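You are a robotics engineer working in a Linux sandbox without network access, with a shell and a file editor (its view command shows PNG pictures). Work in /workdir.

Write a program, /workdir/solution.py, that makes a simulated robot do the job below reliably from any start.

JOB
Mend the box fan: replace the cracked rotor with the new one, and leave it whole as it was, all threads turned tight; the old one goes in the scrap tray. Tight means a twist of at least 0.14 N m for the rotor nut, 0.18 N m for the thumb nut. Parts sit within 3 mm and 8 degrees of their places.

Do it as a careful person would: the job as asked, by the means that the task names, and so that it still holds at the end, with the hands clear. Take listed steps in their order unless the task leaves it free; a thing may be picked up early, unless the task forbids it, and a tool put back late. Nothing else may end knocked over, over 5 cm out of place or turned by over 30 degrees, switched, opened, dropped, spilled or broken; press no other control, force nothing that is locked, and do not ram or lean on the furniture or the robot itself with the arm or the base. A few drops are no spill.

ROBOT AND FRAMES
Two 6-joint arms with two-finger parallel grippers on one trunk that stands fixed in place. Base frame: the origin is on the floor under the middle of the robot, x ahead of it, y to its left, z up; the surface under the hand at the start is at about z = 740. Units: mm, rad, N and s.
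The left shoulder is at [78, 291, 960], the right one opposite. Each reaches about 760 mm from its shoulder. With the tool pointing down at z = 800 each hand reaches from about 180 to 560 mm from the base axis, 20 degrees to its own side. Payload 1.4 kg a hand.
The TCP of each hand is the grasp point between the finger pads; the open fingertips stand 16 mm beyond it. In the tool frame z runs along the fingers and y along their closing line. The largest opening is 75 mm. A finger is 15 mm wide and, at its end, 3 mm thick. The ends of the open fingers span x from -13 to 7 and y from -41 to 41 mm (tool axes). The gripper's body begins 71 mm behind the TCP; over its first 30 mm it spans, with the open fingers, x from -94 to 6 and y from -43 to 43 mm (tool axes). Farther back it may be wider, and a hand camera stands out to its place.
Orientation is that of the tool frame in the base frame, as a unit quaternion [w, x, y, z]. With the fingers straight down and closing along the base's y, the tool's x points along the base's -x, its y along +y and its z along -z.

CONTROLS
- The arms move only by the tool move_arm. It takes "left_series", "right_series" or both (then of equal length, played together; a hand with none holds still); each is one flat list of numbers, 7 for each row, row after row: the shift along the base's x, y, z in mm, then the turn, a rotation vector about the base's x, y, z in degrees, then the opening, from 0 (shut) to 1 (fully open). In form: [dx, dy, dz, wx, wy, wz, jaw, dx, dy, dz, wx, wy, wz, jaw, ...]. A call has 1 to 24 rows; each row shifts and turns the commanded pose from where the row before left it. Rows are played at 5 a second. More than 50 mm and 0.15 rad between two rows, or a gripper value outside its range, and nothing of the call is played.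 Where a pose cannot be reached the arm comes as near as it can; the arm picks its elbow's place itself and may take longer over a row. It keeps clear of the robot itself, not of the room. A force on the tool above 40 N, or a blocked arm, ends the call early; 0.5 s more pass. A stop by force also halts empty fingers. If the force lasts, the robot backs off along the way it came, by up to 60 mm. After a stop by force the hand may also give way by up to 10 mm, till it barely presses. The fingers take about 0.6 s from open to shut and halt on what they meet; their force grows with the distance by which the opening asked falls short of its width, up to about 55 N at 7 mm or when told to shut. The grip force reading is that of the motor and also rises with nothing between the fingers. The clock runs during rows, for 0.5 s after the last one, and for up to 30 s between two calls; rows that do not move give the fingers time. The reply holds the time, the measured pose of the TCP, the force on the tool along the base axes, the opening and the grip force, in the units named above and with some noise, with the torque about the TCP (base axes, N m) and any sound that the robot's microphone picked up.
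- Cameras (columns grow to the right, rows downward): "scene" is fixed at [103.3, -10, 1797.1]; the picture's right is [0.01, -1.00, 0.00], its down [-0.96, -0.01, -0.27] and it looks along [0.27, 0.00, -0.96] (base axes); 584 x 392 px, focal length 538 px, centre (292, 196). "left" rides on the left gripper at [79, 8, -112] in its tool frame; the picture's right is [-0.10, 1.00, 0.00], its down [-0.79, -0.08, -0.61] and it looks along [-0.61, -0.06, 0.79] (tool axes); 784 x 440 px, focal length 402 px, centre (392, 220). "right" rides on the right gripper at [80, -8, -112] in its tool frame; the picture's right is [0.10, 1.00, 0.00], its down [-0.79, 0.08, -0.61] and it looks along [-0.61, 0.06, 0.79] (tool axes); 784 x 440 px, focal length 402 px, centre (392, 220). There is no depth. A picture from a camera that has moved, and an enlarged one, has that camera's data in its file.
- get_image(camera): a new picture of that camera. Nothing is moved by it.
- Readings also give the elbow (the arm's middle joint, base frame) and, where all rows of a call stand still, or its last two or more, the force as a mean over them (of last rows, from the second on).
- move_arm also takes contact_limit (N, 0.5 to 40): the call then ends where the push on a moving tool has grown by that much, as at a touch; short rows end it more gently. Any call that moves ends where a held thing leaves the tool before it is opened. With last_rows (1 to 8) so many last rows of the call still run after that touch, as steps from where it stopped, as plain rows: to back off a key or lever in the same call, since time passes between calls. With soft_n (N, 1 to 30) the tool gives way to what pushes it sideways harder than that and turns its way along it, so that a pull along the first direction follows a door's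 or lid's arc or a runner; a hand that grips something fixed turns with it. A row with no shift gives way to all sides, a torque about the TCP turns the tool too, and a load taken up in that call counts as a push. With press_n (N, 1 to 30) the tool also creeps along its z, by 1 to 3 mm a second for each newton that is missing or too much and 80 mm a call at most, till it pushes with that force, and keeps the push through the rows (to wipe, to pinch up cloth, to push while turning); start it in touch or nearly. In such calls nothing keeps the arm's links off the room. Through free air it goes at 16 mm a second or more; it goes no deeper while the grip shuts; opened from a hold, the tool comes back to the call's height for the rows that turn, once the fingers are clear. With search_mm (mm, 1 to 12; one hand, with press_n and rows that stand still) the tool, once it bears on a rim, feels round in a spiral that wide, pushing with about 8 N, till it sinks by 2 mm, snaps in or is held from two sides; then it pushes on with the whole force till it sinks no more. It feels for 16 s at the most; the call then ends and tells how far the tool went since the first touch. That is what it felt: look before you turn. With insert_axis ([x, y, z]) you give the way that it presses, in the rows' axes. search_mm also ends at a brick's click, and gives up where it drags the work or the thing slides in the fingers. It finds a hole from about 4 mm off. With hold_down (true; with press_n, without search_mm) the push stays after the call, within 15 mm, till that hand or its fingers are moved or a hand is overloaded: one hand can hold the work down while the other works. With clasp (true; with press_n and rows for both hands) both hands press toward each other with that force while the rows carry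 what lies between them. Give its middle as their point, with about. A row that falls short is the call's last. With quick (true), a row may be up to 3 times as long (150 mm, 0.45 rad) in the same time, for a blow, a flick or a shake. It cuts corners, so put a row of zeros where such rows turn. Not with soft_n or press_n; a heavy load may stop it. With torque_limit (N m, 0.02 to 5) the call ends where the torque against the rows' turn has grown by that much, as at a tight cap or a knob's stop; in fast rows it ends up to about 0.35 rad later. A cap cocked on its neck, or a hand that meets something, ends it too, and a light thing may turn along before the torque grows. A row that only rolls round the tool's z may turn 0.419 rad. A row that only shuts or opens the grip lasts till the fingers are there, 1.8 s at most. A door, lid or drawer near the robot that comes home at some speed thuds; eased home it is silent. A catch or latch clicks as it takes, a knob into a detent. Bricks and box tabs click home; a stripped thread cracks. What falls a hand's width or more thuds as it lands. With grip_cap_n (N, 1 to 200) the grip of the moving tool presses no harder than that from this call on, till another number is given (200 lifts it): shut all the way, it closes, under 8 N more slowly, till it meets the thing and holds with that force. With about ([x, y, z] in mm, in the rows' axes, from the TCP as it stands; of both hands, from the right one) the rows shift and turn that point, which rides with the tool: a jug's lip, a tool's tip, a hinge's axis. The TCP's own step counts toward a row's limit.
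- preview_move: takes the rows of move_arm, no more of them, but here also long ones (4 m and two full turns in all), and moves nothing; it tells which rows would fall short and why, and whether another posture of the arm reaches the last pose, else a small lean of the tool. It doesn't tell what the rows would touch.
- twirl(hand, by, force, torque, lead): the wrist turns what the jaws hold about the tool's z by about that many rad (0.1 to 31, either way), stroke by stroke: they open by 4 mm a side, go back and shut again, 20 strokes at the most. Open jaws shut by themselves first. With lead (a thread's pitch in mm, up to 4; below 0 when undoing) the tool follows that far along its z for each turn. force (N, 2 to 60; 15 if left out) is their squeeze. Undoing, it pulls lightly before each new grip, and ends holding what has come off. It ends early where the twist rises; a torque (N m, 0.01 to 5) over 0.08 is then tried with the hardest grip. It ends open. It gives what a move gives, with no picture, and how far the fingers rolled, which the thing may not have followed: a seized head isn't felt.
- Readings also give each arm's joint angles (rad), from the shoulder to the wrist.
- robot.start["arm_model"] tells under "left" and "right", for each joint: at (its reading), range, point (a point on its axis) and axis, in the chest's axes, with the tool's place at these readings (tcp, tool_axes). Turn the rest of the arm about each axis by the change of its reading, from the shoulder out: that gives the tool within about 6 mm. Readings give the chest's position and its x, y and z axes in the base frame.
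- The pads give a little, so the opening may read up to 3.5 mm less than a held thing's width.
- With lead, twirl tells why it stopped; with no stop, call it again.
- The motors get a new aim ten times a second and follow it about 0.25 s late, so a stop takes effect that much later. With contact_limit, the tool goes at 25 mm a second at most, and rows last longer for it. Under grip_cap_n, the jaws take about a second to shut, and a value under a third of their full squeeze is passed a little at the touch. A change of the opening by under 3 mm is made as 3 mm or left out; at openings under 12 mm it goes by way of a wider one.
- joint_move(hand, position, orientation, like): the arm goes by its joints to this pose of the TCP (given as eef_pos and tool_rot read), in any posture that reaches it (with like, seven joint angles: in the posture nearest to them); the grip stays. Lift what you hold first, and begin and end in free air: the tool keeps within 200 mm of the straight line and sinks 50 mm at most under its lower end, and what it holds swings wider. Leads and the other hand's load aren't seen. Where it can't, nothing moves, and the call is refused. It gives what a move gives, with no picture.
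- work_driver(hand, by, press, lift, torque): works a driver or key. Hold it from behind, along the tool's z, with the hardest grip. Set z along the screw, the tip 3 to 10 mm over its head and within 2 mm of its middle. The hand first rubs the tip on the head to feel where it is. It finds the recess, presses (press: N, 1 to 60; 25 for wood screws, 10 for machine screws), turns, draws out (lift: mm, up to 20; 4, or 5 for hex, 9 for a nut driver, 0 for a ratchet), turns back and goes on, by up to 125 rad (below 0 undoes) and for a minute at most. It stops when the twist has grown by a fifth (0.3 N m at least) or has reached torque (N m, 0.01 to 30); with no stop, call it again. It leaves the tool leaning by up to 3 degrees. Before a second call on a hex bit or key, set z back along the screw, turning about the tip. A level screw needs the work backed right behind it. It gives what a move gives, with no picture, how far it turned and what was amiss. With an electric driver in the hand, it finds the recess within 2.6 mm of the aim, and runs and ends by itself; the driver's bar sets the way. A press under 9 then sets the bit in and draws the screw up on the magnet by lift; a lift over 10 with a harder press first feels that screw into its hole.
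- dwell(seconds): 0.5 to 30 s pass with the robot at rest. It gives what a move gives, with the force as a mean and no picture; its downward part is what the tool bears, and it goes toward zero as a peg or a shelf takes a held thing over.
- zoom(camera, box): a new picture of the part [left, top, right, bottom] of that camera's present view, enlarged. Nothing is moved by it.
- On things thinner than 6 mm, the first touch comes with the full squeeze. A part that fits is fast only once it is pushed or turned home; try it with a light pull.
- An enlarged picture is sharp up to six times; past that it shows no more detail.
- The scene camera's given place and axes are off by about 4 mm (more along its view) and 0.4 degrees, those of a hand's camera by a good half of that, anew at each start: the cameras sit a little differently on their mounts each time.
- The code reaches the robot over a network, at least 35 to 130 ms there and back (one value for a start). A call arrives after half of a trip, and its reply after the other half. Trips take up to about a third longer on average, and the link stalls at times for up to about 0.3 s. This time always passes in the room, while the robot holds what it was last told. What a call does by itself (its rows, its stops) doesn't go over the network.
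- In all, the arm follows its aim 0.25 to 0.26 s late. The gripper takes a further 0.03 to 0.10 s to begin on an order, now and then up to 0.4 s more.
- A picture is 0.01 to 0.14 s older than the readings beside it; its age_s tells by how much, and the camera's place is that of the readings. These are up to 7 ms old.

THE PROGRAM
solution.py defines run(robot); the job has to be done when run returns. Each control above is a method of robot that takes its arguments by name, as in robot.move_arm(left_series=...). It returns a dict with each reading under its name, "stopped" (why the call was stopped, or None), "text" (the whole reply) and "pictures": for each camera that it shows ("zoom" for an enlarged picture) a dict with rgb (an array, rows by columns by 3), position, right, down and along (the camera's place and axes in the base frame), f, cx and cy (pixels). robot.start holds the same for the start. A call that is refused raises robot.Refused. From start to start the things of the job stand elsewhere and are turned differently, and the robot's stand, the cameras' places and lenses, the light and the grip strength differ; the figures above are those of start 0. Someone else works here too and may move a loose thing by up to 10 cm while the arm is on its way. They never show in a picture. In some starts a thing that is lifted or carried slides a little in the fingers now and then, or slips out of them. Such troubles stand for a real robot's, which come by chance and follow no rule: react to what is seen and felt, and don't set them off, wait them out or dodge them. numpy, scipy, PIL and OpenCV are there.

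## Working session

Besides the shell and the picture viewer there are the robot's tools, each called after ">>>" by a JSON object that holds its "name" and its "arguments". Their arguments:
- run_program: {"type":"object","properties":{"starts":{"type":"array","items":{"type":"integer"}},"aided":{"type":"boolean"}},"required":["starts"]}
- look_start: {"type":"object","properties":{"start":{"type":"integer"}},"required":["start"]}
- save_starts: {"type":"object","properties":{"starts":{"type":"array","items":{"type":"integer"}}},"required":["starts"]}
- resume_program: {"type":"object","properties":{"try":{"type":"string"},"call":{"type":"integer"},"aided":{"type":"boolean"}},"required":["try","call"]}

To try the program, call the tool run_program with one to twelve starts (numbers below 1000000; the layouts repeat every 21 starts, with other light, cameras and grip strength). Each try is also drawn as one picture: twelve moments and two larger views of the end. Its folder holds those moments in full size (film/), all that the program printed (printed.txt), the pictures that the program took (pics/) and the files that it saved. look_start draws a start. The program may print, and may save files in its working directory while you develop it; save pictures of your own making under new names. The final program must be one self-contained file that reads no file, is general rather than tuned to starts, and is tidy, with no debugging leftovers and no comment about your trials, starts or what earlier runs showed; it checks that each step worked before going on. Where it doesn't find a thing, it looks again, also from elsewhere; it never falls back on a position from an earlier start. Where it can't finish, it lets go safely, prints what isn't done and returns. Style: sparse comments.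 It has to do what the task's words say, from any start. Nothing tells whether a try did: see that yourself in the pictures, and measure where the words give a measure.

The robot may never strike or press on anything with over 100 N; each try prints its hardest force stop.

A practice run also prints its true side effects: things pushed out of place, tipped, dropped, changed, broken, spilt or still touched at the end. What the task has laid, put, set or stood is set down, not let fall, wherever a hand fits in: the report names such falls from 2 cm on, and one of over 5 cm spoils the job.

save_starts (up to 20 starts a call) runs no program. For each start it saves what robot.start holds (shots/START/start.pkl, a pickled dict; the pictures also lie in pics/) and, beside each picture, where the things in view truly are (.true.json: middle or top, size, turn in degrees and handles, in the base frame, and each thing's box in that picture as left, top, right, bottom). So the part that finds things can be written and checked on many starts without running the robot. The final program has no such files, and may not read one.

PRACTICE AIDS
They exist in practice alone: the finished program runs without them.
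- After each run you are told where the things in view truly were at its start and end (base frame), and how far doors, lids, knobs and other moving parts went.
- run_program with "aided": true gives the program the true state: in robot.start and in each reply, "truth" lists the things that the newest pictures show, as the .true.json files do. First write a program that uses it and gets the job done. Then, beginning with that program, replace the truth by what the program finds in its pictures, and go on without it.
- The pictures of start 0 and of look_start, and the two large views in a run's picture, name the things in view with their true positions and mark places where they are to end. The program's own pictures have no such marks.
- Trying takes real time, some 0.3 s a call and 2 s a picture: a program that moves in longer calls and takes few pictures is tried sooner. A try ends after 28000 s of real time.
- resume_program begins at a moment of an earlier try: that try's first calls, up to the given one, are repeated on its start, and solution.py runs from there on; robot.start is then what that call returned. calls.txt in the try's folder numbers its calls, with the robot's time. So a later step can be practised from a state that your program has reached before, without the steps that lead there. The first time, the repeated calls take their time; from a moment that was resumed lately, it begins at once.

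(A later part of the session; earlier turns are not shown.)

View /workdir/runs/024_start33/film.png

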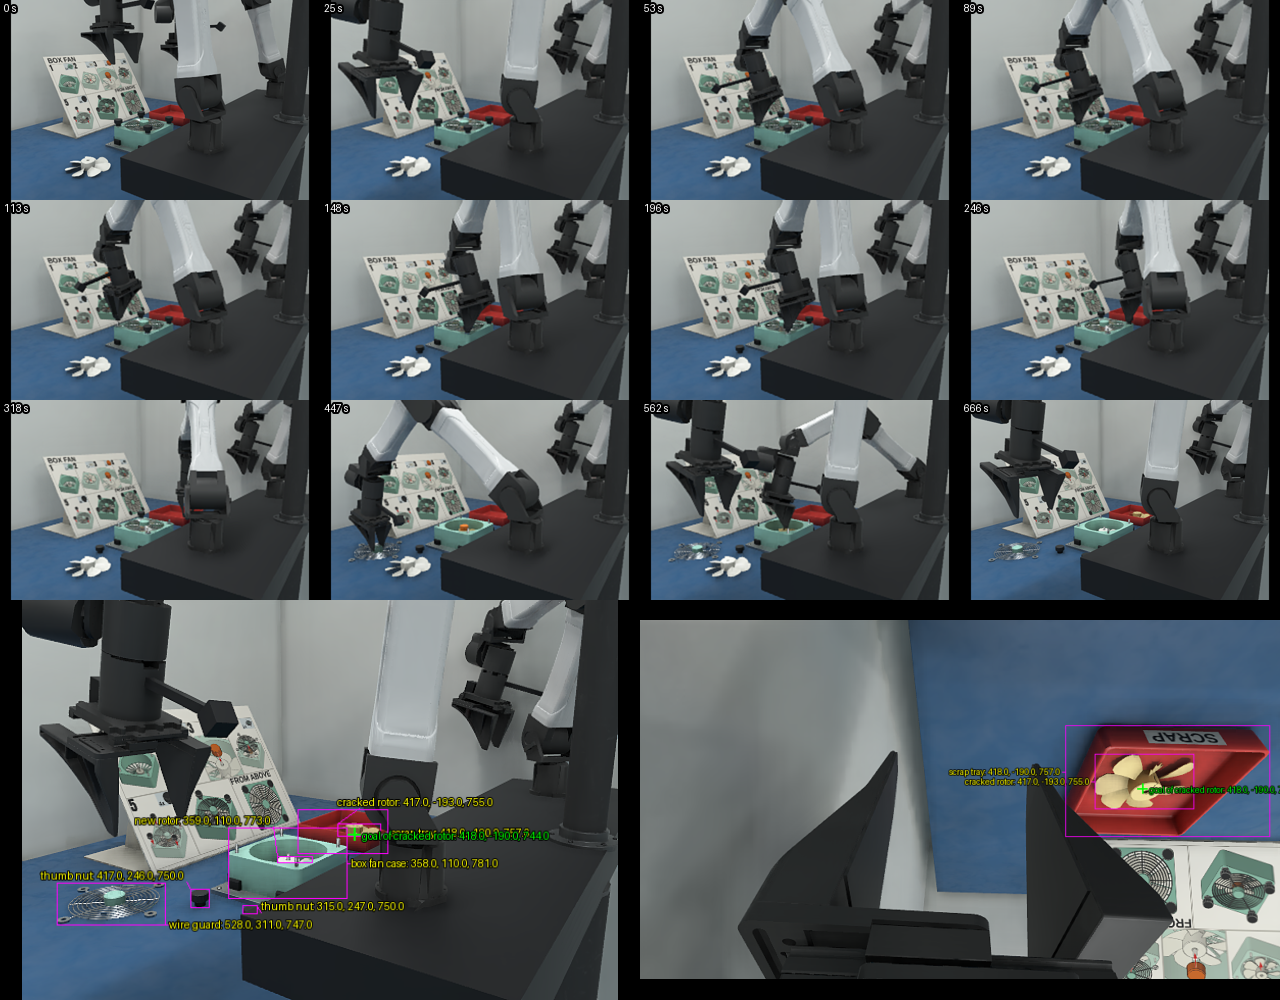

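```bash
cd /workdir && wc -l src/*.py && cat src/a_core.py src/b_models.py
```

```text
  372 src/a_core.py
  217 src/b_models.py
  279 src/c_arm.py
  216 src/d_scene.py
  424 src/e_job.py
 1508 total
"""Swap the cracked rotor of a box fan, guided by the two hand cameras.

Lengths are in mm; yaw and pitch of a tool are in degrees.
"""
import copy
import functools
import itertools

import cv2
import numpy as np
from scipy.spatial.transform import Rotation

UP = np.array([0.0, 0.0, 1.0])
TABLE = 740.0
TABLE_COLOUR = np.array([67.0, 100.0, 132.0])
CELL = 2.5
GRID = np.stack(np.meshgrid(np.arange(120, 760, CELL), np.arange(-700, 700, CELL), [0], indexing="ij"), -1)[:, :, 0]


class Trouble(Exception):
    """A step did not work out."""


# ---------------------------------------------------------------- geometry

def rot(vector):
    return Rotation.from_rotvec(vector).as_matrix()


def rotvec(matrix):
    return Rotation.from_matrix(matrix).as_rotvec()


def spin(degrees):
    return rot(UP * np.radians(degrees))


def unit(vector):
    return vector / (np.linalg.norm(vector, axis=-1, keepdims=True) + 1e-12)


def heading(vector):
    return np.degrees(np.arctan2(vector[1], vector[0]))


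def wrap(angle, period=360):
    return (angle + period / 2) % period - period / 2


def apart(a, b):
    """Distance as seen from above."""
    return np.linalg.norm((np.asarray(a) - b)[..., :2], axis=-1)


def at_height(point, z):
    return np.array([point[0], point[1], z])


def ring(radius, z, count, start=0.0, end=360.0):
    a = np.radians(start + (np.arange(count) + 0.5) / count * (end - start))
    return np.stack([radius * np.cos(a), radius * np.sin(a), np.full(count, float(z))], 1)


class Pose:
    def __init__(self, t=(0, 0, 0), R=np.eye(3)):
        self.t, self.R = np.array(t, float), R

    def __call__(self, points):
        return np.asarray(points, float) @ self.R.T + self.t

    def __matmul__(self, other):
        return Pose(self(other.t), self.R @ other.R)

    def __add__(self, shift):
        return Pose(self.t + shift, self.R)

    def inverse(self):
        return Pose(-self.R.T @ self.t, self.R.T)

    def nudged(self, step, pivot):
        """Shifted by step[:3] and turned by step[3:] about the pivot."""
        turn = rot(step[3:6])
        return Pose(turn @ (self.t - pivot) + pivot + step[:3], turn @ self.R)

    def step_to(self, other, pivot):
        change = other @ self.inverse()
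        return np.concatenate([change(pivot) - pivot, rotvec(change.R)])

    @property
    def yaw(self):
        return heading(self.R[:, 0])

    @property
    def tilt(self):
        return np.degrees(np.arccos(np.clip(self.R[2, 2], -1, 1)))


def spread(shift, turn, axes=np.eye(3)):
    """Covariance of a pose from its likely errors (mm, degrees) along the given axes."""
    both = np.kron(np.eye(2), axes)
    return both @ np.diag(np.concatenate([shift, np.radians(turn)]) ** 2) @ both.T


# ---------------------------------------------------------------- pictures

def above(value, level, width):
    return 1 / (1 + np.exp(np.clip((level - value) / width, -30, 30)))


def tones(rgb):
    """Brightness, and the log ratios of green to red and of green to blue."""
    log = np.log(np.maximum(rgb, 0) + 3.0)
    return rgb.mean(-1), log[..., 1] - log[..., 0], log[..., 1] - log[..., 2]


def colour(bright=(None, None), to_red=(None, None), to_blue=(None, None)):
    def test(rgb):
        score = 1.0
        for value, (low, high), width in zip(tones(rgb), (bright, to_red, to_blue), (7, 0.028, 0.025)):
            if low is not None:
                score = score * above(value, low, width)
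            if high is not None:
                score = score * above(-value, -high, width)
        return score * np.ones(rgb.shape[:-1])
    return test


@functools.lru_cache(None)
def other(test):
    return lambda rgb: 1 - test(rgb)


def between(inner, outer=None):
    """Test for an edge from one colour to another, or to anything else."""
    outer = outer or other(inner)
    return lambda inside, outside: inner(inside) * outer(outside)


ANY = colour()
BLUE = colour(to_red=(0.17, None), to_blue=(None, -0.15))
GREEN = colour((45, None), (0.14, None), (-0.04, None))
DARK = colour((None, 85), (-0.12, 0.2), (-0.17, None))
PALE = colour((80, None), (-0.12, 0.22), (-0.17, 0.17))
BROWN = colour((35, None), (-0.3, 0.08), (0.22, None))
ORANGE = colour((25, None), (-1.0, -0.33), (0.25, None))
RED = colour((25, None), (None, -0.5), (None, 0.22))


def dark_rim(inside, outside):
    bright = inside.mean(-1)
    return np.maximum(DARK(inside), above(-bright, -26, 3)) * np.maximum(
        BLUE(outside) * above(bright, 26, 3), above(outside.mean(-1) - 1.2 * bright, 4, 2))


class View:
    """A picture, colour-balanced on the table top, with the pose of its camera."""

    def __init__(self, picture, camera, gain=None):
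        rgb = picture["rgb"].astype(np.float32)
        small = cv2.blur(rgb, (5, 5))[::4, ::4]
        bright, to_red, to_blue = tones(small)
        table = small[(to_blue < -0.14) & (to_red > 0.12) & (bright > 40)]
        if len(table) > 300:
            gain = TABLE_COLOUR / np.median(table, 0)
        self.gain = np.ones(3) if gain is None else gain
        self.rgb = rgb * self.gain.astype(np.float32)
        self.camera, self.focal = camera, picture["f"]
        self.centre = np.array([picture["cx"], picture["cy"]]) - 0.5
        self.clear = np.zeros(rgb.shape[:2], np.float32)
        self.clear[4:-4, 4:-4] = 1

    def project(self, points):
        local = (np.asarray(points, float) - self.camera.t) @ self.camera.R
        return local[..., :2] / np.maximum(local[..., 2:], 1) * self.focal + self.centre

    def ray(self, pixels):
        flat = (np.asarray(pixels, float) - self.centre) / self.focal
        return unit(np.concatenate([flat, np.ones_like(flat[..., :1])], -1)) @ self.camera.R.T

    def on_plane(self, pixels, z):
        ray = self.ray(pixels)
        return self.camera.t + ray * (z - self.camera.t[2]) / np.minimum(ray[..., 2:], -0.02)

    def sample(self, image, pixels):
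        grid = pixels.reshape(len(pixels), -1, 2).astype(np.float32)
        values = cv2.remap(image, grid[..., 0], grid[..., 1], cv2.INTER_LINEAR)
        return values.reshape(pixels.shape[:-1] + image.shape[2:])

    def outline(self, points):
        return cv2.convexHull(np.clip(self.project(points), -5000, 5000).astype(np.int32))

    def without(self, solids):
        view = copy.copy(self)
        view.clear = self.clear.copy()
        for solid in solids:
            if ((solid - self.camera.t) @ self.camera.R[:, 2]).max() > 20:
                cv2.fillConvexPoly(view.clear, self.outline(solid), 0)
        return view

    def chart(self, test, z):
        """How well each place of the table's grid, raised to z, matches a colour, and whether it is in view."""
        pixels = self.project(GRID + UP * z)
        seen = (self.sample(self.clear, pixels) > 0.99) & (apart(GRID, self.camera.t) < 2.5 * (self.camera.t[2] - z))
        return (test(self.sample(cv2.blur(self.rgb, (3, 3)), pixels)) * seen).astype(np.float32), seen

    def spots(self, test, z, inner, outer, count=5, least=0.35):
        """Places where a disc of one colour stands out from the band around it, best first."""
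        match, seen = self.chart(test, z)
        reach = int(outer[1] / CELL) + 1
        radius = CELL * np.hypot(*np.mgrid[-reach:reach + 1, -reach:reach + 1])
        score = 0
        for sign, kernel in ((1, radius <= inner), (-1, (radius >= outer[0]) & (radius <= outer[1]))):
            kernel = (kernel / kernel.sum()).astype(np.float32)
            share = cv2.filter2D(seen.astype(np.float32), -1, kernel)
            score = score + sign * cv2.filter2D(match, -1, kernel) / np.maximum(share, 0.7 if sign > 0 else 0.3)
        places = []
        while len(places) < count and score.max() > least:
            places.append(GRID[np.unravel_index(score.argmax(), score.shape)] + UP * z)
            score[apart(GRID, places[-1]) < outer[0]] = 0
        return places


# ---------------------------------------------------------------- fitting models to pictures

class Edges:
    """Points on a model's edges: place, tangent, outward side, and a test of the colours across."""

    def __init__(self):
        self.rows = np.zeros((0, 11))
        self.tests = []

    point = property(lambda self: self.rows[:, 0:3])
    along = property(lambda self: self.rows[:, 3:6])
    out = property(lambda self: self.rows[:, 6:9])
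    kind = property(lambda self: self.rows[:, 9])
    loose = property(lambda self: self.rows[:, 10:])

    def add(self, points, along, out, test, loose=False):
        if test not in self.tests:
            self.tests.append(test)
        rows = np.zeros((len(points), 11))
        rows[:, 0:3], rows[:, 3:6], rows[:, 6:9] = points, along, out
        rows[:, 9:] = self.tests.index(test), loose
        self.rows = np.vstack([self.rows, rows])

    def line(self, a, b, out, test, count, margin=0.04, loose=False):
        share = np.linspace(margin, 1 - margin, count)[:, None]
        self.add(a + share * (b - a), unit(b - a), out, test, loose)

    def circle(self, centre, radius, test, count, start=0.0, end=360.0, side=1):
        out = ring(1, 0, count, start, end)
        self.add(centre + radius * out, np.cross(UP, out), side * out, test)

    def silhouette(self, solid, eye, test, spacing=1.5):
        corners = solid[cv2.convexHull(flatten(solid, solid, eye), returnPoints=False)[:, 0]]
        closed = np.vstack([corners, corners[:1]])
        steps = np.diff(closed, axis=0)
        length = np.concatenate([[0], np.cumsum(np.linalg.norm(steps, axis=1))])
        marks = np.arange(spacing / 2, length[-1], spacing)
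        points = np.stack([np.interp(marks, length, axis) for axis in closed.T], 1)
        self.add(points, unit(steps[np.searchsorted(length, marks) - 1]), unit(points - solid.mean(0)), test)

    def keep(self, chosen):
        self.rows = self.rows[chosen]
        return self


def flatten(points, solid, eye):
    """Points as seen from the eye, in mm on a plane through the solid."""
    towards = solid.mean(0) - eye
    across = unit(np.cross(towards, [0.3, 0.9, 0.1]))
    rays = points - eye
    rays = rays * (towards @ towards / np.maximum(rays @ towards, 1))[:, None]
    return (rays @ np.stack([across, np.cross(unit(towards), across)], 1)).astype(np.float32)


def covered(points, solid, eye, margin=0.0):
    """Which points lie within a convex solid's outline, seen from the eye."""
    hull = cv2.convexHull(flatten(solid, solid, eye))
    depths = [cv2.pointPolygonTest(hull, (float(u), float(v)), True) for u, v in flatten(points, solid, eye)]
    return np.array(depths) > -margin


def find_edges(view, edges, pose, reach):
    """For each model point, the best edge pixel within reach, its normal and its strength."""
    pixels = view.project(pose(edges.point))
    tangent = unit(view.project(pose(edges.point + 0.1 * edges.along)) - pixels)
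    normal = tangent[:, ::-1] * [1, -1]
    normal *= np.sign(((view.project(pose(edges.point + 0.1 * edges.out)) - pixels) * normal).sum(1))[:, None]
    offsets = np.arange(-reach - 4, reach + 5)
    probes = pixels[:, None] + offsets[None, :, None] * normal[:, None]
    profile = sum(view.sample(view.rgb, probes + k * tangent[:, None]) for k in (-1.5, -0.5, 0.5, 1.5)) / 4

    def at(shift):
        return profile[:, 4 + shift:len(offsets) - 4 + shift]

    inside, outside = (at(-2) + at(-3)) / 2, (at(2) + at(3)) / 2
    slope = [((at(k + 1) - at(k - 1)) * unit(outside - inside)).sum(-1) for k in (-1, 0, 1)]
    score = np.minimum(slope[1], np.linalg.norm(outside - inside, axis=-1))
    score = np.minimum(score, 60 + 0.1 * score) * ((slope[1] >= slope[0]) & (slope[1] > slope[2]))
    score *= np.sqrt(130 / np.clip((inside + outside).mean(-1), 40, 130))
    for kind, test in enumerate(edges.tests):
        chosen = edges.kind == kind
        score[chosen] *= test(inside[chosen], outside[chosen])
    score *= view.sample(view.clear, probes[:, 4:-4]) > 0.99
    best = np.argmax(score * np.exp(-0.5 * (offsets[4:-4] / (0.8 * reach + 0.5)) ** 2), 1)
    rows = np.arange(len(pixels))
    before, peak, after = (s[rows, best] for s in slope)
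    fraction = np.clip(0.5 * (before - after) / np.minimum(before - 2 * peak + after, -1e-6), -0.6, 0.6)
    return pixels + (offsets[4 + best] + fraction)[:, None] * normal, normal, score[rows, best]


class Fit:
    """The pose of an edge model that best agrees with a view and with what was expected."""

    LOOSE = np.array([0.8, 0.8, 0.01])

    def __init__(self, view, model, expected, cov, pivot, start=None, reaches=(8, 5, 3, 2, 2)):
        weight = np.diag(np.concatenate([np.zeros(6), self.LOOSE ** -2]))
        weight[:6, :6] = np.linalg.inv(cov)
        state = np.concatenate([expected.step_to(start or expected, pivot), np.zeros(3)])
        probes = np.diag([1e-2] * 3 + [1e-4] * 3 + [1e-2, 1e-2, 1e-4])
        for reach in reaches:
            pose = expected.nudged(state, pivot)
            edges = model(pose.inverse()(view.camera.t))
            edges.keep(view.sample(view.clear, view.project(pose(edges.point))) > 0.99)
            self.visible = len(edges.rows)
            if self.visible < 8:
                self.pose, self.cov, self.good, self.share = pose, cov, 0, 0.0
                return
            goal, normal, strength = find_edges(view, edges, pose, reach + 2 * int(edges.loose.any()))

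            def misses(s):
                shift = np.append(s[6:8], 0) + s[8] * np.cross(UP, edges.point)
                pixels = view.project(expected.nudged(s, pivot)(edges.point + edges.loose * shift))
                return ((pixels - goal) * normal).sum(1)

            for rounds in range(4):
                miss = misses(state)
                slopes = np.stack([(misses(state + p) - miss) / p.sum() for p in probes], 1)
                trust = (strength > 7) / (1 + (miss / max(0.6, reach / (2 + rounds))) ** 2) ** 2
                trust /= (1.5 * max(1, reach / 2)) ** 2
                information = slopes.T @ (slopes * trust[:, None]) + weight
                state = state - np.linalg.solve(information, slopes.T @ (trust * miss) + weight @ state)
        self.pose = expected.nudged(state, pivot)
        self.cov = np.linalg.inv(information)[:6, :6]
        self.good = int(((strength > 7) & (np.abs(misses(state)) < 1)).sum())
        self.share = self.good / self.visible


def align(view, patches, poses, span, step=4):
    """Of the poses, each swung about the camera by up to span pixels, the one whose colours match best."""
    half = int(span / step)
    size = 2 * half + 1
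    small = cv2.resize(view.rgb, None, fx=2 / step, fy=2 / step, interpolation=cv2.INTER_AREA)
    maps, best_score, best = {}, -np.inf, None
    for pose in poses:
        scores = np.zeros((size, size))
        for points, test in patches(pose.inverse()(view.camera.t)):
            if test not in maps:
                match = cv2.resize(test(small) - 0.45, None, fx=0.5, fy=0.5, interpolation=cv2.INTER_AREA)
                maps[test] = np.pad(match * cv2.resize(view.clear, match.shape[::-1]), size)
            image = maps[test]
            for u, v in np.round((view.project(pose(points)) + 0.5) / step - 0.5).astype(int) + size - half:
                if 0 <= u <= image.shape[1] - size and 0 <= v <= image.shape[0] - size:
                    scores += image[v:v + size, u:u + size]
        if scores.max() > best_score:
            best_score, best = scores.max(), (pose, np.unravel_index(scores.argmax(), scores.shape))
    pose, (row, column) = best
    middle = view.project(pose.t)
    swing = np.cross(view.ray(middle), view.ray(middle + (np.array([column, row]) - half) * step))
    return pose.nudged(np.concatenate([np.zeros(3), swing]), view.camera.t)


# ---------------------------------------------------------------- the fingers, as the hand camera sees them

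CAMERA_MOUNT = Pose([79.27, 7.79, -110.96], Rotation.from_matrix(
    [[-0.0973, -0.7871, -0.6092], [0.9953, -0.077, -0.0596], [0, -0.6121, 0.7908]]).as_matrix())
FINGER_CORNERS = np.array([
    [5.75, -2.55, 16.14], [5.88, -7.33, -11.34], [6.29, -25.74, -56.36], [4.26, -0.3, 17.07],
    [-7.8, 0.57, 13.35], [-55.31, -2.45, -40.03], [5.45, 2.75, 16.74], [6.13, 7.38, -11.88],
    [5.71, 23.47, -49.1], [3.53, 25.14, -62.87], [3.45, 0.46, 18.37], [-9.55, -0.33, 11.5],
    [-45.08, 1.85, -28.63], [7.83, -31.02, -64.37], [7.67, -11.47, -64.25]])
FINGER_LINES = [
    (0, 1, (0, -1, 0), 12), (1, 2, (0, -1, 0), 25), (3, 4, (0, 1, 0), 5), (4, 5, (0, 1, 0), 25),
    (6, 7, (0, 1, 0), 12), (7, 8, (0, 1, 0), 20), (8, 9, (0, 1, 0), 10), (10, 11, (0, -1, 0), 5),
    (11, 12, (0, -1, 0), 25), (13, 14, (0, 0, 1), 12), (0, 3, (1, 0, 1), 2), (6, 10, (1, 0, 1), 2)]


def finger_corners(gap, mirror):
    corners = FINGER_CORNERS.copy()
    corners[:6, 1] -= gap / 2
    corners[6:, 1] += gap / 2
    return corners * [1, mirror, 1]


def finger_edges(gap, mirror):
    edges, corners, rim = Edges(), finger_corners(gap, mirror), between(DARK)
    for a, b, out, count in FINGER_LINES:
        edges.line(corners[a], corners[b], np.multiply(out, [1, mirror, 1]), rim, count, 0.15 if count > 2 else 0.35)
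    return edges


def mask_fingers(view, mount, gap, mirror):
    tool = view.camera @ mount.inverse()
    pixels = view.project(tool(finger_corners(gap, mirror)))
    for chain in ([2, 1, 0, 3, 4, 5], [9, 8, 7, 6, 10, 11, 12]):
        side = pixels[chain]
        shape = np.vstack([side, [side[-1, 0], 9000], [side[0, 0], 9000]]).astype(np.int32)
        cv2.fillPoly(view.clear, [shape], 0)
        cv2.polylines(view.clear, [shape], True, 0, 7)
    cv2.fillConvexPoly(view.clear, view.outline(tool(block((6, 6), (-200, 200), (-100, -62)))), 0)


# ---------------------------------------------------------------- the fan (origin on the table, under the shaft)

def block(xs, ys, zs):
    return np.array(list(itertools.product(xs, ys, zs)), float)


def lathe(*rings):
    return np.vstack([ring(radius, z, 36) for radius, z in rings])


PLATE = np.array([80.1, 94.8, 7.0])
CASE_HALF, CASE_CORNER, CASE_TOP, CASE_HOLE = 70.0, 11.4, 60.4, 61.7
CORNERS = np.array([[1, 1, 0], [-1, 1, 0], [-1, -1, 0], [1, -1, 0]], float)
STUDS = 57 * CORNERS
SIDES = np.array([[1, 0, 0], [0, 1, 0], [-1, 0, 0], [0, -1, 0]], float)
CASE_SOLID = np.vstack([lathe((CASE_CORNER, 8), (CASE_CORNER, CASE_TOP)) + c * (CASE_HALF - CASE_CORNER)
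                        for c in CORNERS])
FAN_SOLID = np.vstack([block((-84, 84), (-99, 99), (0, 28)), block((-72, 72), (-72, 72), (84,))])


def fan_edges(eye, hole):
    edges, straight = Edges(), CASE_HALF - CASE_CORNER
    on_green, off_green, off_plate = between(GREEN, GREEN), between(GREEN), between(PALE)
    for out in SIDES:
        along = np.cross(UP, out)
        middle, half = out * PLATE + UP * PLATE, along * PLATE
        edges.line(middle - half, middle + half, out, off_plate, 24, loose=True)
    edges.keep(~covered(edges.point, CASE_SOLID, eye, 2))
    for out in SIDES:
        middle, half = out * CASE_HALF + UP * CASE_TOP, np.cross(UP, out) * straight
        edges.line(middle - half, middle + half, out, on_green if eye @ out > CASE_HALF + 8 else off_green, 40, 0.01)
    for k, corner in enumerate(CORNERS):
        centre = corner * straight + UP * CASE_TOP
        edges.circle(centre, CASE_CORNER, between(GREEN, ANY), 8, 90 * k, 90 * k + 90)
        slant = np.degrees(np.arccos(CASE_CORNER / max(apart(eye, centre), CASE_CORNER)))
        for angle in heading(eye - centre) + np.array([-slant, slant]):
            out = spin(angle)[:, 0]
            if (out * corner)[:2].min() > 0:
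                edges.line(centre + CASE_CORNER * out - 40 * UP, centre + CASE_CORNER * out, out, off_green, 12)
    if hole:
        edges.circle(UP * CASE_TOP, CASE_HOLE, between(GREEN, ANY), 90, side=-1)
    return edges


def fan_patches(eye):
    """Points that should look green, pale and blue."""
    grid = block(np.arange(-66, 67, 6), np.arange(-66, 67, 6), (CASE_TOP,))
    green = [grid[(apart(grid, 0) > 66) & (np.min([apart(grid, stud) for stud in STUDS], 0) > 16)]]
    pale, blue = [], []
    run = np.linspace(-1, 1, 15)[:, None]
    for out in SIDES:
        along = np.cross(UP, out) * run
        if eye @ out > CASE_HALF + 5:
            green += [out * CASE_HALF + 55 * along + UP * z for z in (35, 52)]
        pale.append((out + along) * (PLATE - 4) + UP * PLATE)
        blue += [(out + along) * (PLATE + margin) for margin in (6, 14)]
        if eye @ out < CASE_HALF:
            blue.append((out + 0.7 * along) * (CASE_HALF + 6) + UP * CASE_TOP)
    pale, blue = np.vstack(pale), np.vstack(blue)
    blue = blue[~covered(blue, CASE_SOLID, eye, 2) & ~covered(blue, block(*np.outer(PLATE, [-1, 1])), eye, 2)]
    return [(np.vstack(green), GREEN), (pale[~covered(pale, CASE_SOLID, eye, 2)], PALE), (blue, BLUE)]


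# ---------------------------------------------------------------- loose parts (origin in the middle of the underside)

class Part:
    """A thing on the table or in the fan. The parts of the fan are gripped from above, across a round head.

    width: what the fingers read on the head; grip: its height; squeeze: how much less is asked of the fingers;
    mark: height, radius and surrounding band of the patch of colour by which it is found;
    period: the turn that makes it look the same; stem: how far it slides down its stud or shaft.
    """

    period, travel, squeeze, margin, enough = 0, 0.0, 4.5, 15.0, 0.55

    def __init__(self, name, tint, seat=(0, 0, 0), mounted=True):
        self.name, self.tint = name, tint
        self.rim = dark_rim if tint is DARK else between(tint)
        self.seat, self.mounted = np.array(seat, float), mounted
        self.pose, self.lost, self.rise = None, not mounted, 0.0

    def edges(self, eye):
        edges = Edges()
        for solid in self.solids:
            first = len(edges.rows)
            edges.silhouette(solid, eye, self.rim, max(1.5, self.radius / 25))
            seen = np.ones(len(edges.rows), bool)
            for cover in self.solids:
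                if cover is not solid:
                    seen[first:] &= ~covered(edges.point[first:], cover, eye, 0.3)
            edges.keep(seen)
        return edges

    def patches(self, eye):
        rim = self.edges(eye)
        sideways = unit(np.cross(rim.along, rim.point - eye)) * self.radius / 7
        sideways *= np.sign((sideways * rim.out).sum(1))[:, None]
        return [(rim.point - sideways, self.tint), (rim.point + sideways, other(self.tint))]


class Nut(Part):
    """Right-hand thread of 1 mm pitch; it rests on the thread's start at `travel` over its seat."""

    travel, stem, radius, margin = 6.0, 6.0, 14.0, 28.0


class ThumbNut(Nut):
    width, height, grip, twist = 24.1, 20.0, 14.0, 0.18
    mark = (14, 10, (27, 34))
    solids = [lathe((12.7, 9.7), (12.7, 18.9), (11.9, 19.7)), lathe((8.1, 0), (8.1, 9))]


class RotorNut(Nut):
    width, height, grip, twist = 26.1, 15.0, 10.5, 0.14
    mark = (8, 11, (25, 32))
    solids = [lathe((12.7, 0), (13.6, 0.8), (13.6, 14), (12.6, 15))]


class Rotor(Part):
    width, height, grip, radius, stem, period = 34.3, 22.0, 21.8, 57.0, 34.0, 360 / 7
    mark, enough = (7, 46, (64, 76)), 0.45
    hub = lathe((18, 0), (18, 21), (17, 22))
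    blade = np.array([spin(angle) @ [radius, 0, z] for radius, angle, z in [
        (18, 6.0, 10.3), (33, 13.0, 10.8), (47.9, 16.5, 10.8), (54.7, 12.9, 9.6), (57, 7.7, 8.1),
        (57, -8.3, 4.3), (55, -14.4, 2.7), (48.1, -22.1, 1.3), (33, -26.0, 1.4), (18, -31.5, 1.5)]])
    blades = np.einsum("kij,nj->kni", [spin(k * 360 / 7) for k in range(7)], blade)
    solids = [hub, *blades]

    def edges(self, eye):
        edges = Edges()
        for blade in self.blades:
            for a, b in zip(blade, blade[1:]):
                edges.line(a, b, unit((a + b) / 2 - blade.mean(0)), self.rim, int(apart(a, b) / 3.5) + 1, 0.2)
        edges.keep(~covered(edges.point, self.hub, eye, 1))
        edges.circle(UP * 22, 17, between(ANY, ANY), 24)
        return edges

    def patches(self, eye):
        inner = np.vstack([blade.mean(0) + 0.7 * (blade - blade.mean(0)) for blade in self.blades])
        gaps = np.vstack([ring(62, 6, 42), ring(50, 6, 7, -3, 357), ring(55, 6, 7, -1, 359)])
        return [(np.vstack([inner, ring(12, 22, 12)]), self.tint),
                (gaps[~covered(gaps, self.hub, eye, 1)], other(self.tint))]


class Guard(Part):
    width, height, grip, radius, stem, period, squeeze = 28.2, 14.0, 13.0, 90.0, 15.0, 90.0, 6.0
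    mark = (9, 11, (26, 34))
    knob = lathe((15, 0), (15, 12.3), (14, 13.3))
    eyelet = lathe((8.5, 0), (8.5, 3))
    solids = [knob, *(eyelet + STUDS[:, None])]

    def edges(self, eye):
        edges, metal = Edges(), between(other(BLUE), ANY)
        wires = np.vstack([ring(radius, 2.75, 36) for radius in (62.9, 50.9, 38.9)])
        along = unit(np.cross(UP, wires))
        for side in (-1, 1):
            out = side * unit(np.cross(along, wires - eye))
            edges.add(wires + 0.62 * out, along, out, metal)
        for stud in STUDS:
            edges.circle(stud + 3 * UP, 8.5, metal, 28)
            edges.circle(stud + 3 * UP, 3.5, metal, 12, side=-1)
        edges.keep(~covered(edges.point, self.knob, eye, 1))
        edges.silhouette(self.knob, eye, self.rim)
        return edges

    def patches(self, eye):
        return [(np.vstack([ring(12, 13, 16), ring(6, 13, 6), ring(15, 5, 8, heading(eye) - 60, heading(eye) + 60)]), GREEN),
                (np.vstack([ring(6.2, 3, 12) + stud for stud in STUDS]), other(BLUE)),
                (np.vstack([ring(13, 1.5, 12) + stud for stud in STUDS]), BLUE)]


class Tray(Part):
    height, half, radius, floor, period = 35.0, 85.0, 115.0, 4.0, 90.0
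    mark = (20, 75, (125, 140))
    solids = [np.vstack([lathe((6, 0), (7, 35)) + 78 * corner for corner in CORNERS])]
```

```bash
cd /workdir && cat src/c_arm.py
```

```text
# ---------------------------------------------------------------- the arms

GRIP = Pose([-1.5, 0, 10])
FULL_GAP = 75.0
CARRY_HEIGHT = TABLE + 122
SHELF_FRONT, SHELF_TOP = 178.0, 900.0


def aim(point, yaw, pitch):
    """Pose of the grip point, the fingers down and the wrist leaning by pitch toward the camera's side."""
    return Pose(point, spin(yaw) @ rot([0, -np.radians(pitch), 0]) @ np.diag([-1.0, 1, -1]))


def tool_yaw(pose):
    return heading(pose.R[:, 1]) - 90


def hand_shape(gap):
    """Points on the outside of the open fingers, the gripper's body and the camera."""
    side = gap / 2 + 4
    finger = np.array([[6, side, 17], [-9, side, 12], [6, side + 5, -12], [-30, side + 3, -12],
                       [6, side + 24, -56], [-55, side + 5, -40]])
    body = block((6, -44, -94), (-48, 0, 48), (-68,))
    camera = block((-24, 24), (-28, 0, 28), (-24, 24)) + CAMERA_MOUNT.t * [1, 0, 1]
    return np.vstack([finger, finger * [1, -1, 1], body, camera]) - GRIP.t


class Chain:
    """Kinematics of one arm, up to the grip point."""

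    def __init__(self, start, side):
        model = start["arm_model"][side]
        chest = Pose(start["chest position"], np.array(start["chest axes"]).T)
        self.used = [i for i, (low, high) in enumerate(model["range"]) if high > low]
        self.home = np.array(model["at"])[self.used]
        self.limits = np.array(model["range"])[self.used]
        self.points = chest(model["point"])[self.used]
        self.axes = unit(np.array(model["axis"])[self.used] @ chest.R.T)
        self.grip = chest @ Pose(model["tcp"], rot(rotvec(np.array(model["tool_axes"]).T))) @ GRIP

    def forward(self, joints):
        """The grip's pose and its Jacobian."""
        link, axes, points = Pose(), [], []
        for axis, point, turn in zip(self.axes, self.points, rot(self.axes * (joints - self.home)[:, None])):
            axes.append(link.R @ axis)
            points.append(link(point))
            link = link @ Pose(point - turn @ point, turn)
        pose = link @ self.grip
        return pose, np.vstack([np.cross(axes, pose.t - points).T, np.transpose(axes)])

    def inverse(self, goal, joints):
        scale = np.array([1, 1, 1, 200, 200, 200])
        for _ in range(30):
            pose, jacobian = self.forward(joints)
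            miss, jacobian = pose.step_to(goal, pose.t) * scale, jacobian * scale[:, None]
            if np.linalg.norm(miss) < 0.1:
                break
            step = np.linalg.solve(jacobian.T @ jacobian + 25 * np.eye(6), jacobian.T @ miss)
            joints = joints + step / max(1, np.abs(step).max() / 0.4)
        inside = (joints > self.limits[:, 0] + 0.08).all() and (joints < self.limits[:, 1] - 0.08).all()
        return joints, np.linalg.norm(miss) < 0.5 and inside and joints[2] > 0.6


class Drift:
    """Kalman filter of how the true grip pose, taken against the fan's case, differs from the reading.

    States: offset, slope and play of each joint; shift of the tool; shift and turn of the base; the case's slack.
    """

    PLAY = np.radians([0.2, 0.12, 0.15, 0.15, 0.15, 0.2])
    SLACK = np.array([0.7, 0.7, np.radians(0.5)])
    MIDDLE = np.array([0.7, 0.7, 1.3, 1.1, 1.57, 0.5])

    def __init__(self, chain):
        self.chain, self.last, self.pivot = chain, chain.home, np.zeros(3)
        self.state = np.zeros(28)
        self.cov = np.diag(np.concatenate([np.radians([1.5, 1.5, 1.5, 2.5, 2, 3] + [0.3] * 6), self.PLAY,
                                           [1, 1, 1, 20, 20, 5, np.radians(3)], self.SLACK]) ** 2)

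    def memory(self, joints):
        return np.exp(-np.abs(joints - self.last) / 0.25)

    def correct(self, reading, joints):
        """The likely true pose, and its slopes by the states."""
        offset, slope, play, tool, base, slack = np.split(self.state, [6, 12, 18, 21, 25])
        lever = joints - self.MIDDLE
        plain, _ = self.chain.forward(joints)
        bent, jacobian = self.chain.forward(joints + offset + slope * lever + play * self.memory(joints))
        pose = Pose(reading.t + bent.t - plain.t + bent.R @ tool, bent.R @ plain.R.T @ reading.R)
        pose = pose.nudged(np.array([*(base[:2] + slack[:2]), base[2], 0, 0, base[3] + slack[2]]), self.pivot)
        frame = np.column_stack([np.eye(6, 3), np.concatenate([np.cross(UP, pose.t - self.pivot), UP])])
        return pose, np.hstack([jacobian, jacobian * lever, jacobian, np.eye(6, 3) @ bent.R, frame, frame[:, [0, 1, 3]]])

    def advance(self, reading, joints):
        """Let play and slack wander; returns the covariance of the pose."""
        keep = np.concatenate([np.ones(12), self.memory(joints), np.ones(7), np.full(3, 0.85)])
        size = np.concatenate([np.zeros(12), self.PLAY, np.zeros(7), self.SLACK])
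        self.state, self.last = self.state * keep, joints
        self.cov = self.cov * np.outer(keep, keep) + np.diag((1.1 - keep ** 2) * size ** 2)
        slopes = self.correct(reading, joints)[1]
        return slopes @ self.cov @ slopes.T

    def learn(self, reading, joints, seen, seen_cov):
        for _ in range(3):
            pose, slopes = self.correct(reading, joints)
            prior = slopes @ self.cov @ slopes.T
            gain = self.cov @ slopes.T @ np.linalg.inv(prior)
            self.state = self.state + gain @ pose.step_to(seen, pose.t)
        shrink = np.eye(28) - gain @ slopes
        self.cov = shrink @ self.cov @ shrink.T + gain @ seen_cov @ gain.T


class Hand:
    def __init__(self, robot, side):
        self.robot, self.side, self.mirror = robot, side, 1 if side == "left" else -1
        self.chain = Chain(robot.start, side)
        self.drift = Drift(self.chain)
        flip = np.diag([1, self.mirror, 1])
        self.mount = Pose(flip @ CAMERA_MOUNT.t, flip @ CAMERA_MOUNT.R @ np.diag([self.mirror, 1, 1]))
        self.read(robot.start)
        self.command, self.asked_gap = self.reading, FULL_GAP
        self.gain, self.resting = None, False
        self.part, self.hold, self.pitch = None, None, None

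    def read(self, reply):
        w, x, y, z = reply[self.side + "_tool_rot"]
        self.reading = Pose(reply[self.side + "_eef_pos"], Rotation.from_quat([x, y, z, w]).as_matrix()) @ GRIP
        self.joints = np.array(reply[self.side + "_joint angles"])[self.chain.used]
        self.gap, self.squeeze = reply[self.side + "_opening"], reply[self.side + "_grasp_force"]
        self.twist = reply[self.side + "_wrist_torque"][2]

    @property
    def pose(self):
        return self.drift.correct(self.reading, self.joints)[0]

    @property
    def camera(self):
        return self.pose @ GRIP.inverse() @ self.mount

    def bearing(self, point):
        return heading(point - self.chain.points[0])

    def distance(self, point):
        return apart(point, self.chain.points[0])

    def grips(self, part):
        return self.squeeze > 8 and abs(self.gap - part.width) < 2.5

    def load(self):
        """The solids of the held part."""
        return [(self.pose @ self.hold)(solid) for solid in self.part.solids] if self.part else []

    def solve(self, goal, joints=None):
        """The reading at which the grip is truly at the goal, its joints, and whether the arm can go there."""
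        reading = goal
        if joints is None:
            joints = self.chain.inverse(aim(goal.t, self.bearing(goal.t), 20), self.chain.home)[0]
        for _ in range(3):
            joints, fine = self.chain.inverse(reading, joints)
            error = self.drift.correct(reading, joints)[0] @ reading.inverse()
            reading = error.inverse() @ goal
        camera = (reading @ GRIP.inverse() @ self.mount).t
        return reading, joints, fine and (camera[0] > SHELF_FRONT or camera[2] > SHELF_TOP)

    def comes_down(self, goal):
        """Whether the hand can work at a pose, with the elbow well bent, and rise straight from it."""
        if self.distance(goal.t) > 640:
            return False
        _, joints, fine = self.solve(goal)
        return fine and joints[2] > 0.85 and self.solve(Pose(at_height(goal.t, CARRY_HEIGHT), goal.R), joints)[2]

    def sweep(self, point, pitch):
        """The range of yaw through which the tool can turn about an upright axis."""
        middle, ends = self.bearing(point), []
        for side in (-1, 1):
            reach = 0
            for step in (54, 27, 14, 7, 4):
                reach += step * self.comes_down(aim(point, middle + side * (reach + step), pitch))
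            ends.append(middle + side * reach)
        return ends

    def path(self, start, goal, step=45.0, turn=8.0):
        yaws = [self.bearing(p.t) + wrap(tool_yaw(p) - self.bearing(p.t)) for p in (start, goal)]
        lean = spin(-yaws[0]) @ start.R
        bend = rotvec(spin(-yaws[1]) @ goal.R @ lean.T)
        angle = np.hypot(yaws[1] - yaws[0], np.degrees(np.linalg.norm(bend)))
        count = int(np.ceil(max(np.linalg.norm(goal.t - start.t) / step, angle / turn, 0.5)))
        return [Pose(start.t + s * (goal.t - start.t), spin(yaws[0] + s * (yaws[1] - yaws[0])) @ rot(s * bend) @ lean)
                for s in np.arange(1, count + 1) / count]

    def play(self, steps, **options):
        """Play poses and finger gaps. Returns whether a limit given in the options ended the move."""
        rows, joints = [], self.joints
        for step in steps:
            move, count = np.zeros(6), 1
            if isinstance(step, Pose):
                goal, joints, _ = self.solve(step, joints)
                before, after = self.command @ GRIP.inverse(), goal @ GRIP.inverse()
                move = before.step_to(after, before.t) * np.repeat([1, 180 / np.pi], 3)
                count = int(max(np.linalg.norm(move[:3]) / 49, np.linalg.norm(move[3:]) / 8.5)
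                            / (3 if options.get("quick") else 1)) + 1
                self.command = goal
            else:
                self.asked_gap = step
            rows += [[*(move / count), self.asked_gap / FULL_GAP]] * count
        self.resting = False
        for first in range(0, len(rows), 24):
            options[self.side + "_series"] = np.ravel(rows[first:first + 24]).tolist()
            reply = self.robot.move_arm(**options)
            self.read(reply)
            if reply["stopped"] or "out of reach" in reply["text"]:
                self.command, self.asked_gap = self.reading, rows[first][6] * FULL_GAP
                if "was asked" in (reply["stopped"] or "") or "torque" in (reply["stopped"] or ""):
                    return True
                raise Trouble(reply["stopped"] or "a pose is out of reach")
        return False

    def go(self, goal, step=45.0, **options):
        return self.play(self.path(self.pose, goal, step, 22 if options.get("quick") else 8), **options)

    def travel(self, goal, gap=None):
        """Up, across and down to a pose in free air."""
        route = [goal]
        if apart(self.pose.t, goal.t) > 12 or abs(wrap(tool_yaw(self.pose) - tool_yaw(goal))) > 10:
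            self.rise()
            route.insert(0, goal + UP * max(0, CARRY_HEIGHT - goal.t[2]))
        route.insert(0, self.pose)
        steps = [] if gap is None or gap == self.asked_gap else [gap]
        for a, b in zip(route, route[1:]):
            if np.linalg.norm(a.step_to(b, a.t)) > 1e-3:
                steps += self.path(a, b, 45, 8 if self.part else 20)
        self.play(steps, quick=not self.part)
        self.catch_up(0.5)

    def catch_up(self, share):
        """Take the lag of the free tool into account from now on."""
        self.command = self.command.nudged(share * self.command.step_to(self.reading, self.command.t), self.command.t)

    def settle(self, goal, within=0.6, tries=4):
        """Work off the lag; returns whether there was none to begin with."""
        for count in range(tries):
            miss = self.pose.step_to(goal, goal.t)
            if np.linalg.norm(miss[:2]) < within and abs(miss[2]) < 2 * within and np.linalg.norm(miss[3:]) < within / 70:
                return count == 0
            self.catch_up(0.7)
            self.go(goal)
        return False

    def rise(self):
        if self.pose.t[2] < CARRY_HEIGHT - 5:
            self.go(Pose(at_height(self.pose.t, CARRY_HEIGHT), self.pose.R))

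    def let_go(self):
        gap, self.part = self.part.width + (11 if self.part.mounted else 18), None
        self.play([gap, gap])

    def rest(self):
        if not self.resting:
            self.travel(aim([270, 430 * self.mirror, TABLE + 190], 0, 15))
            self.resting = True

    def look(self, fingers=False):
        view = View(self.robot.get_image(camera=self.side)["pictures"][self.side], self.camera, self.gain)
        self.gain = view.gain
        if not fingers:
            mask_fingers(view, self.mount, self.gap, self.mirror)
        return view

    def calibrate(self):
        """Find from the fingers' outline how the camera sits on its mount."""
        view = self.look(fingers=True)
        view.camera = self.mount
        fit = Fit(view, lambda eye: finger_edges(self.gap, self.mirror), Pose(), spread([2.5] * 3, [0.17] * 3),
                  self.mount.t, reaches=(22, 14, 8, 4, 2, 2))
        if fit.share > 0.6:
            self.mount = fit.pose.inverse() @ self.mount
        return fit.share > 0.6
```

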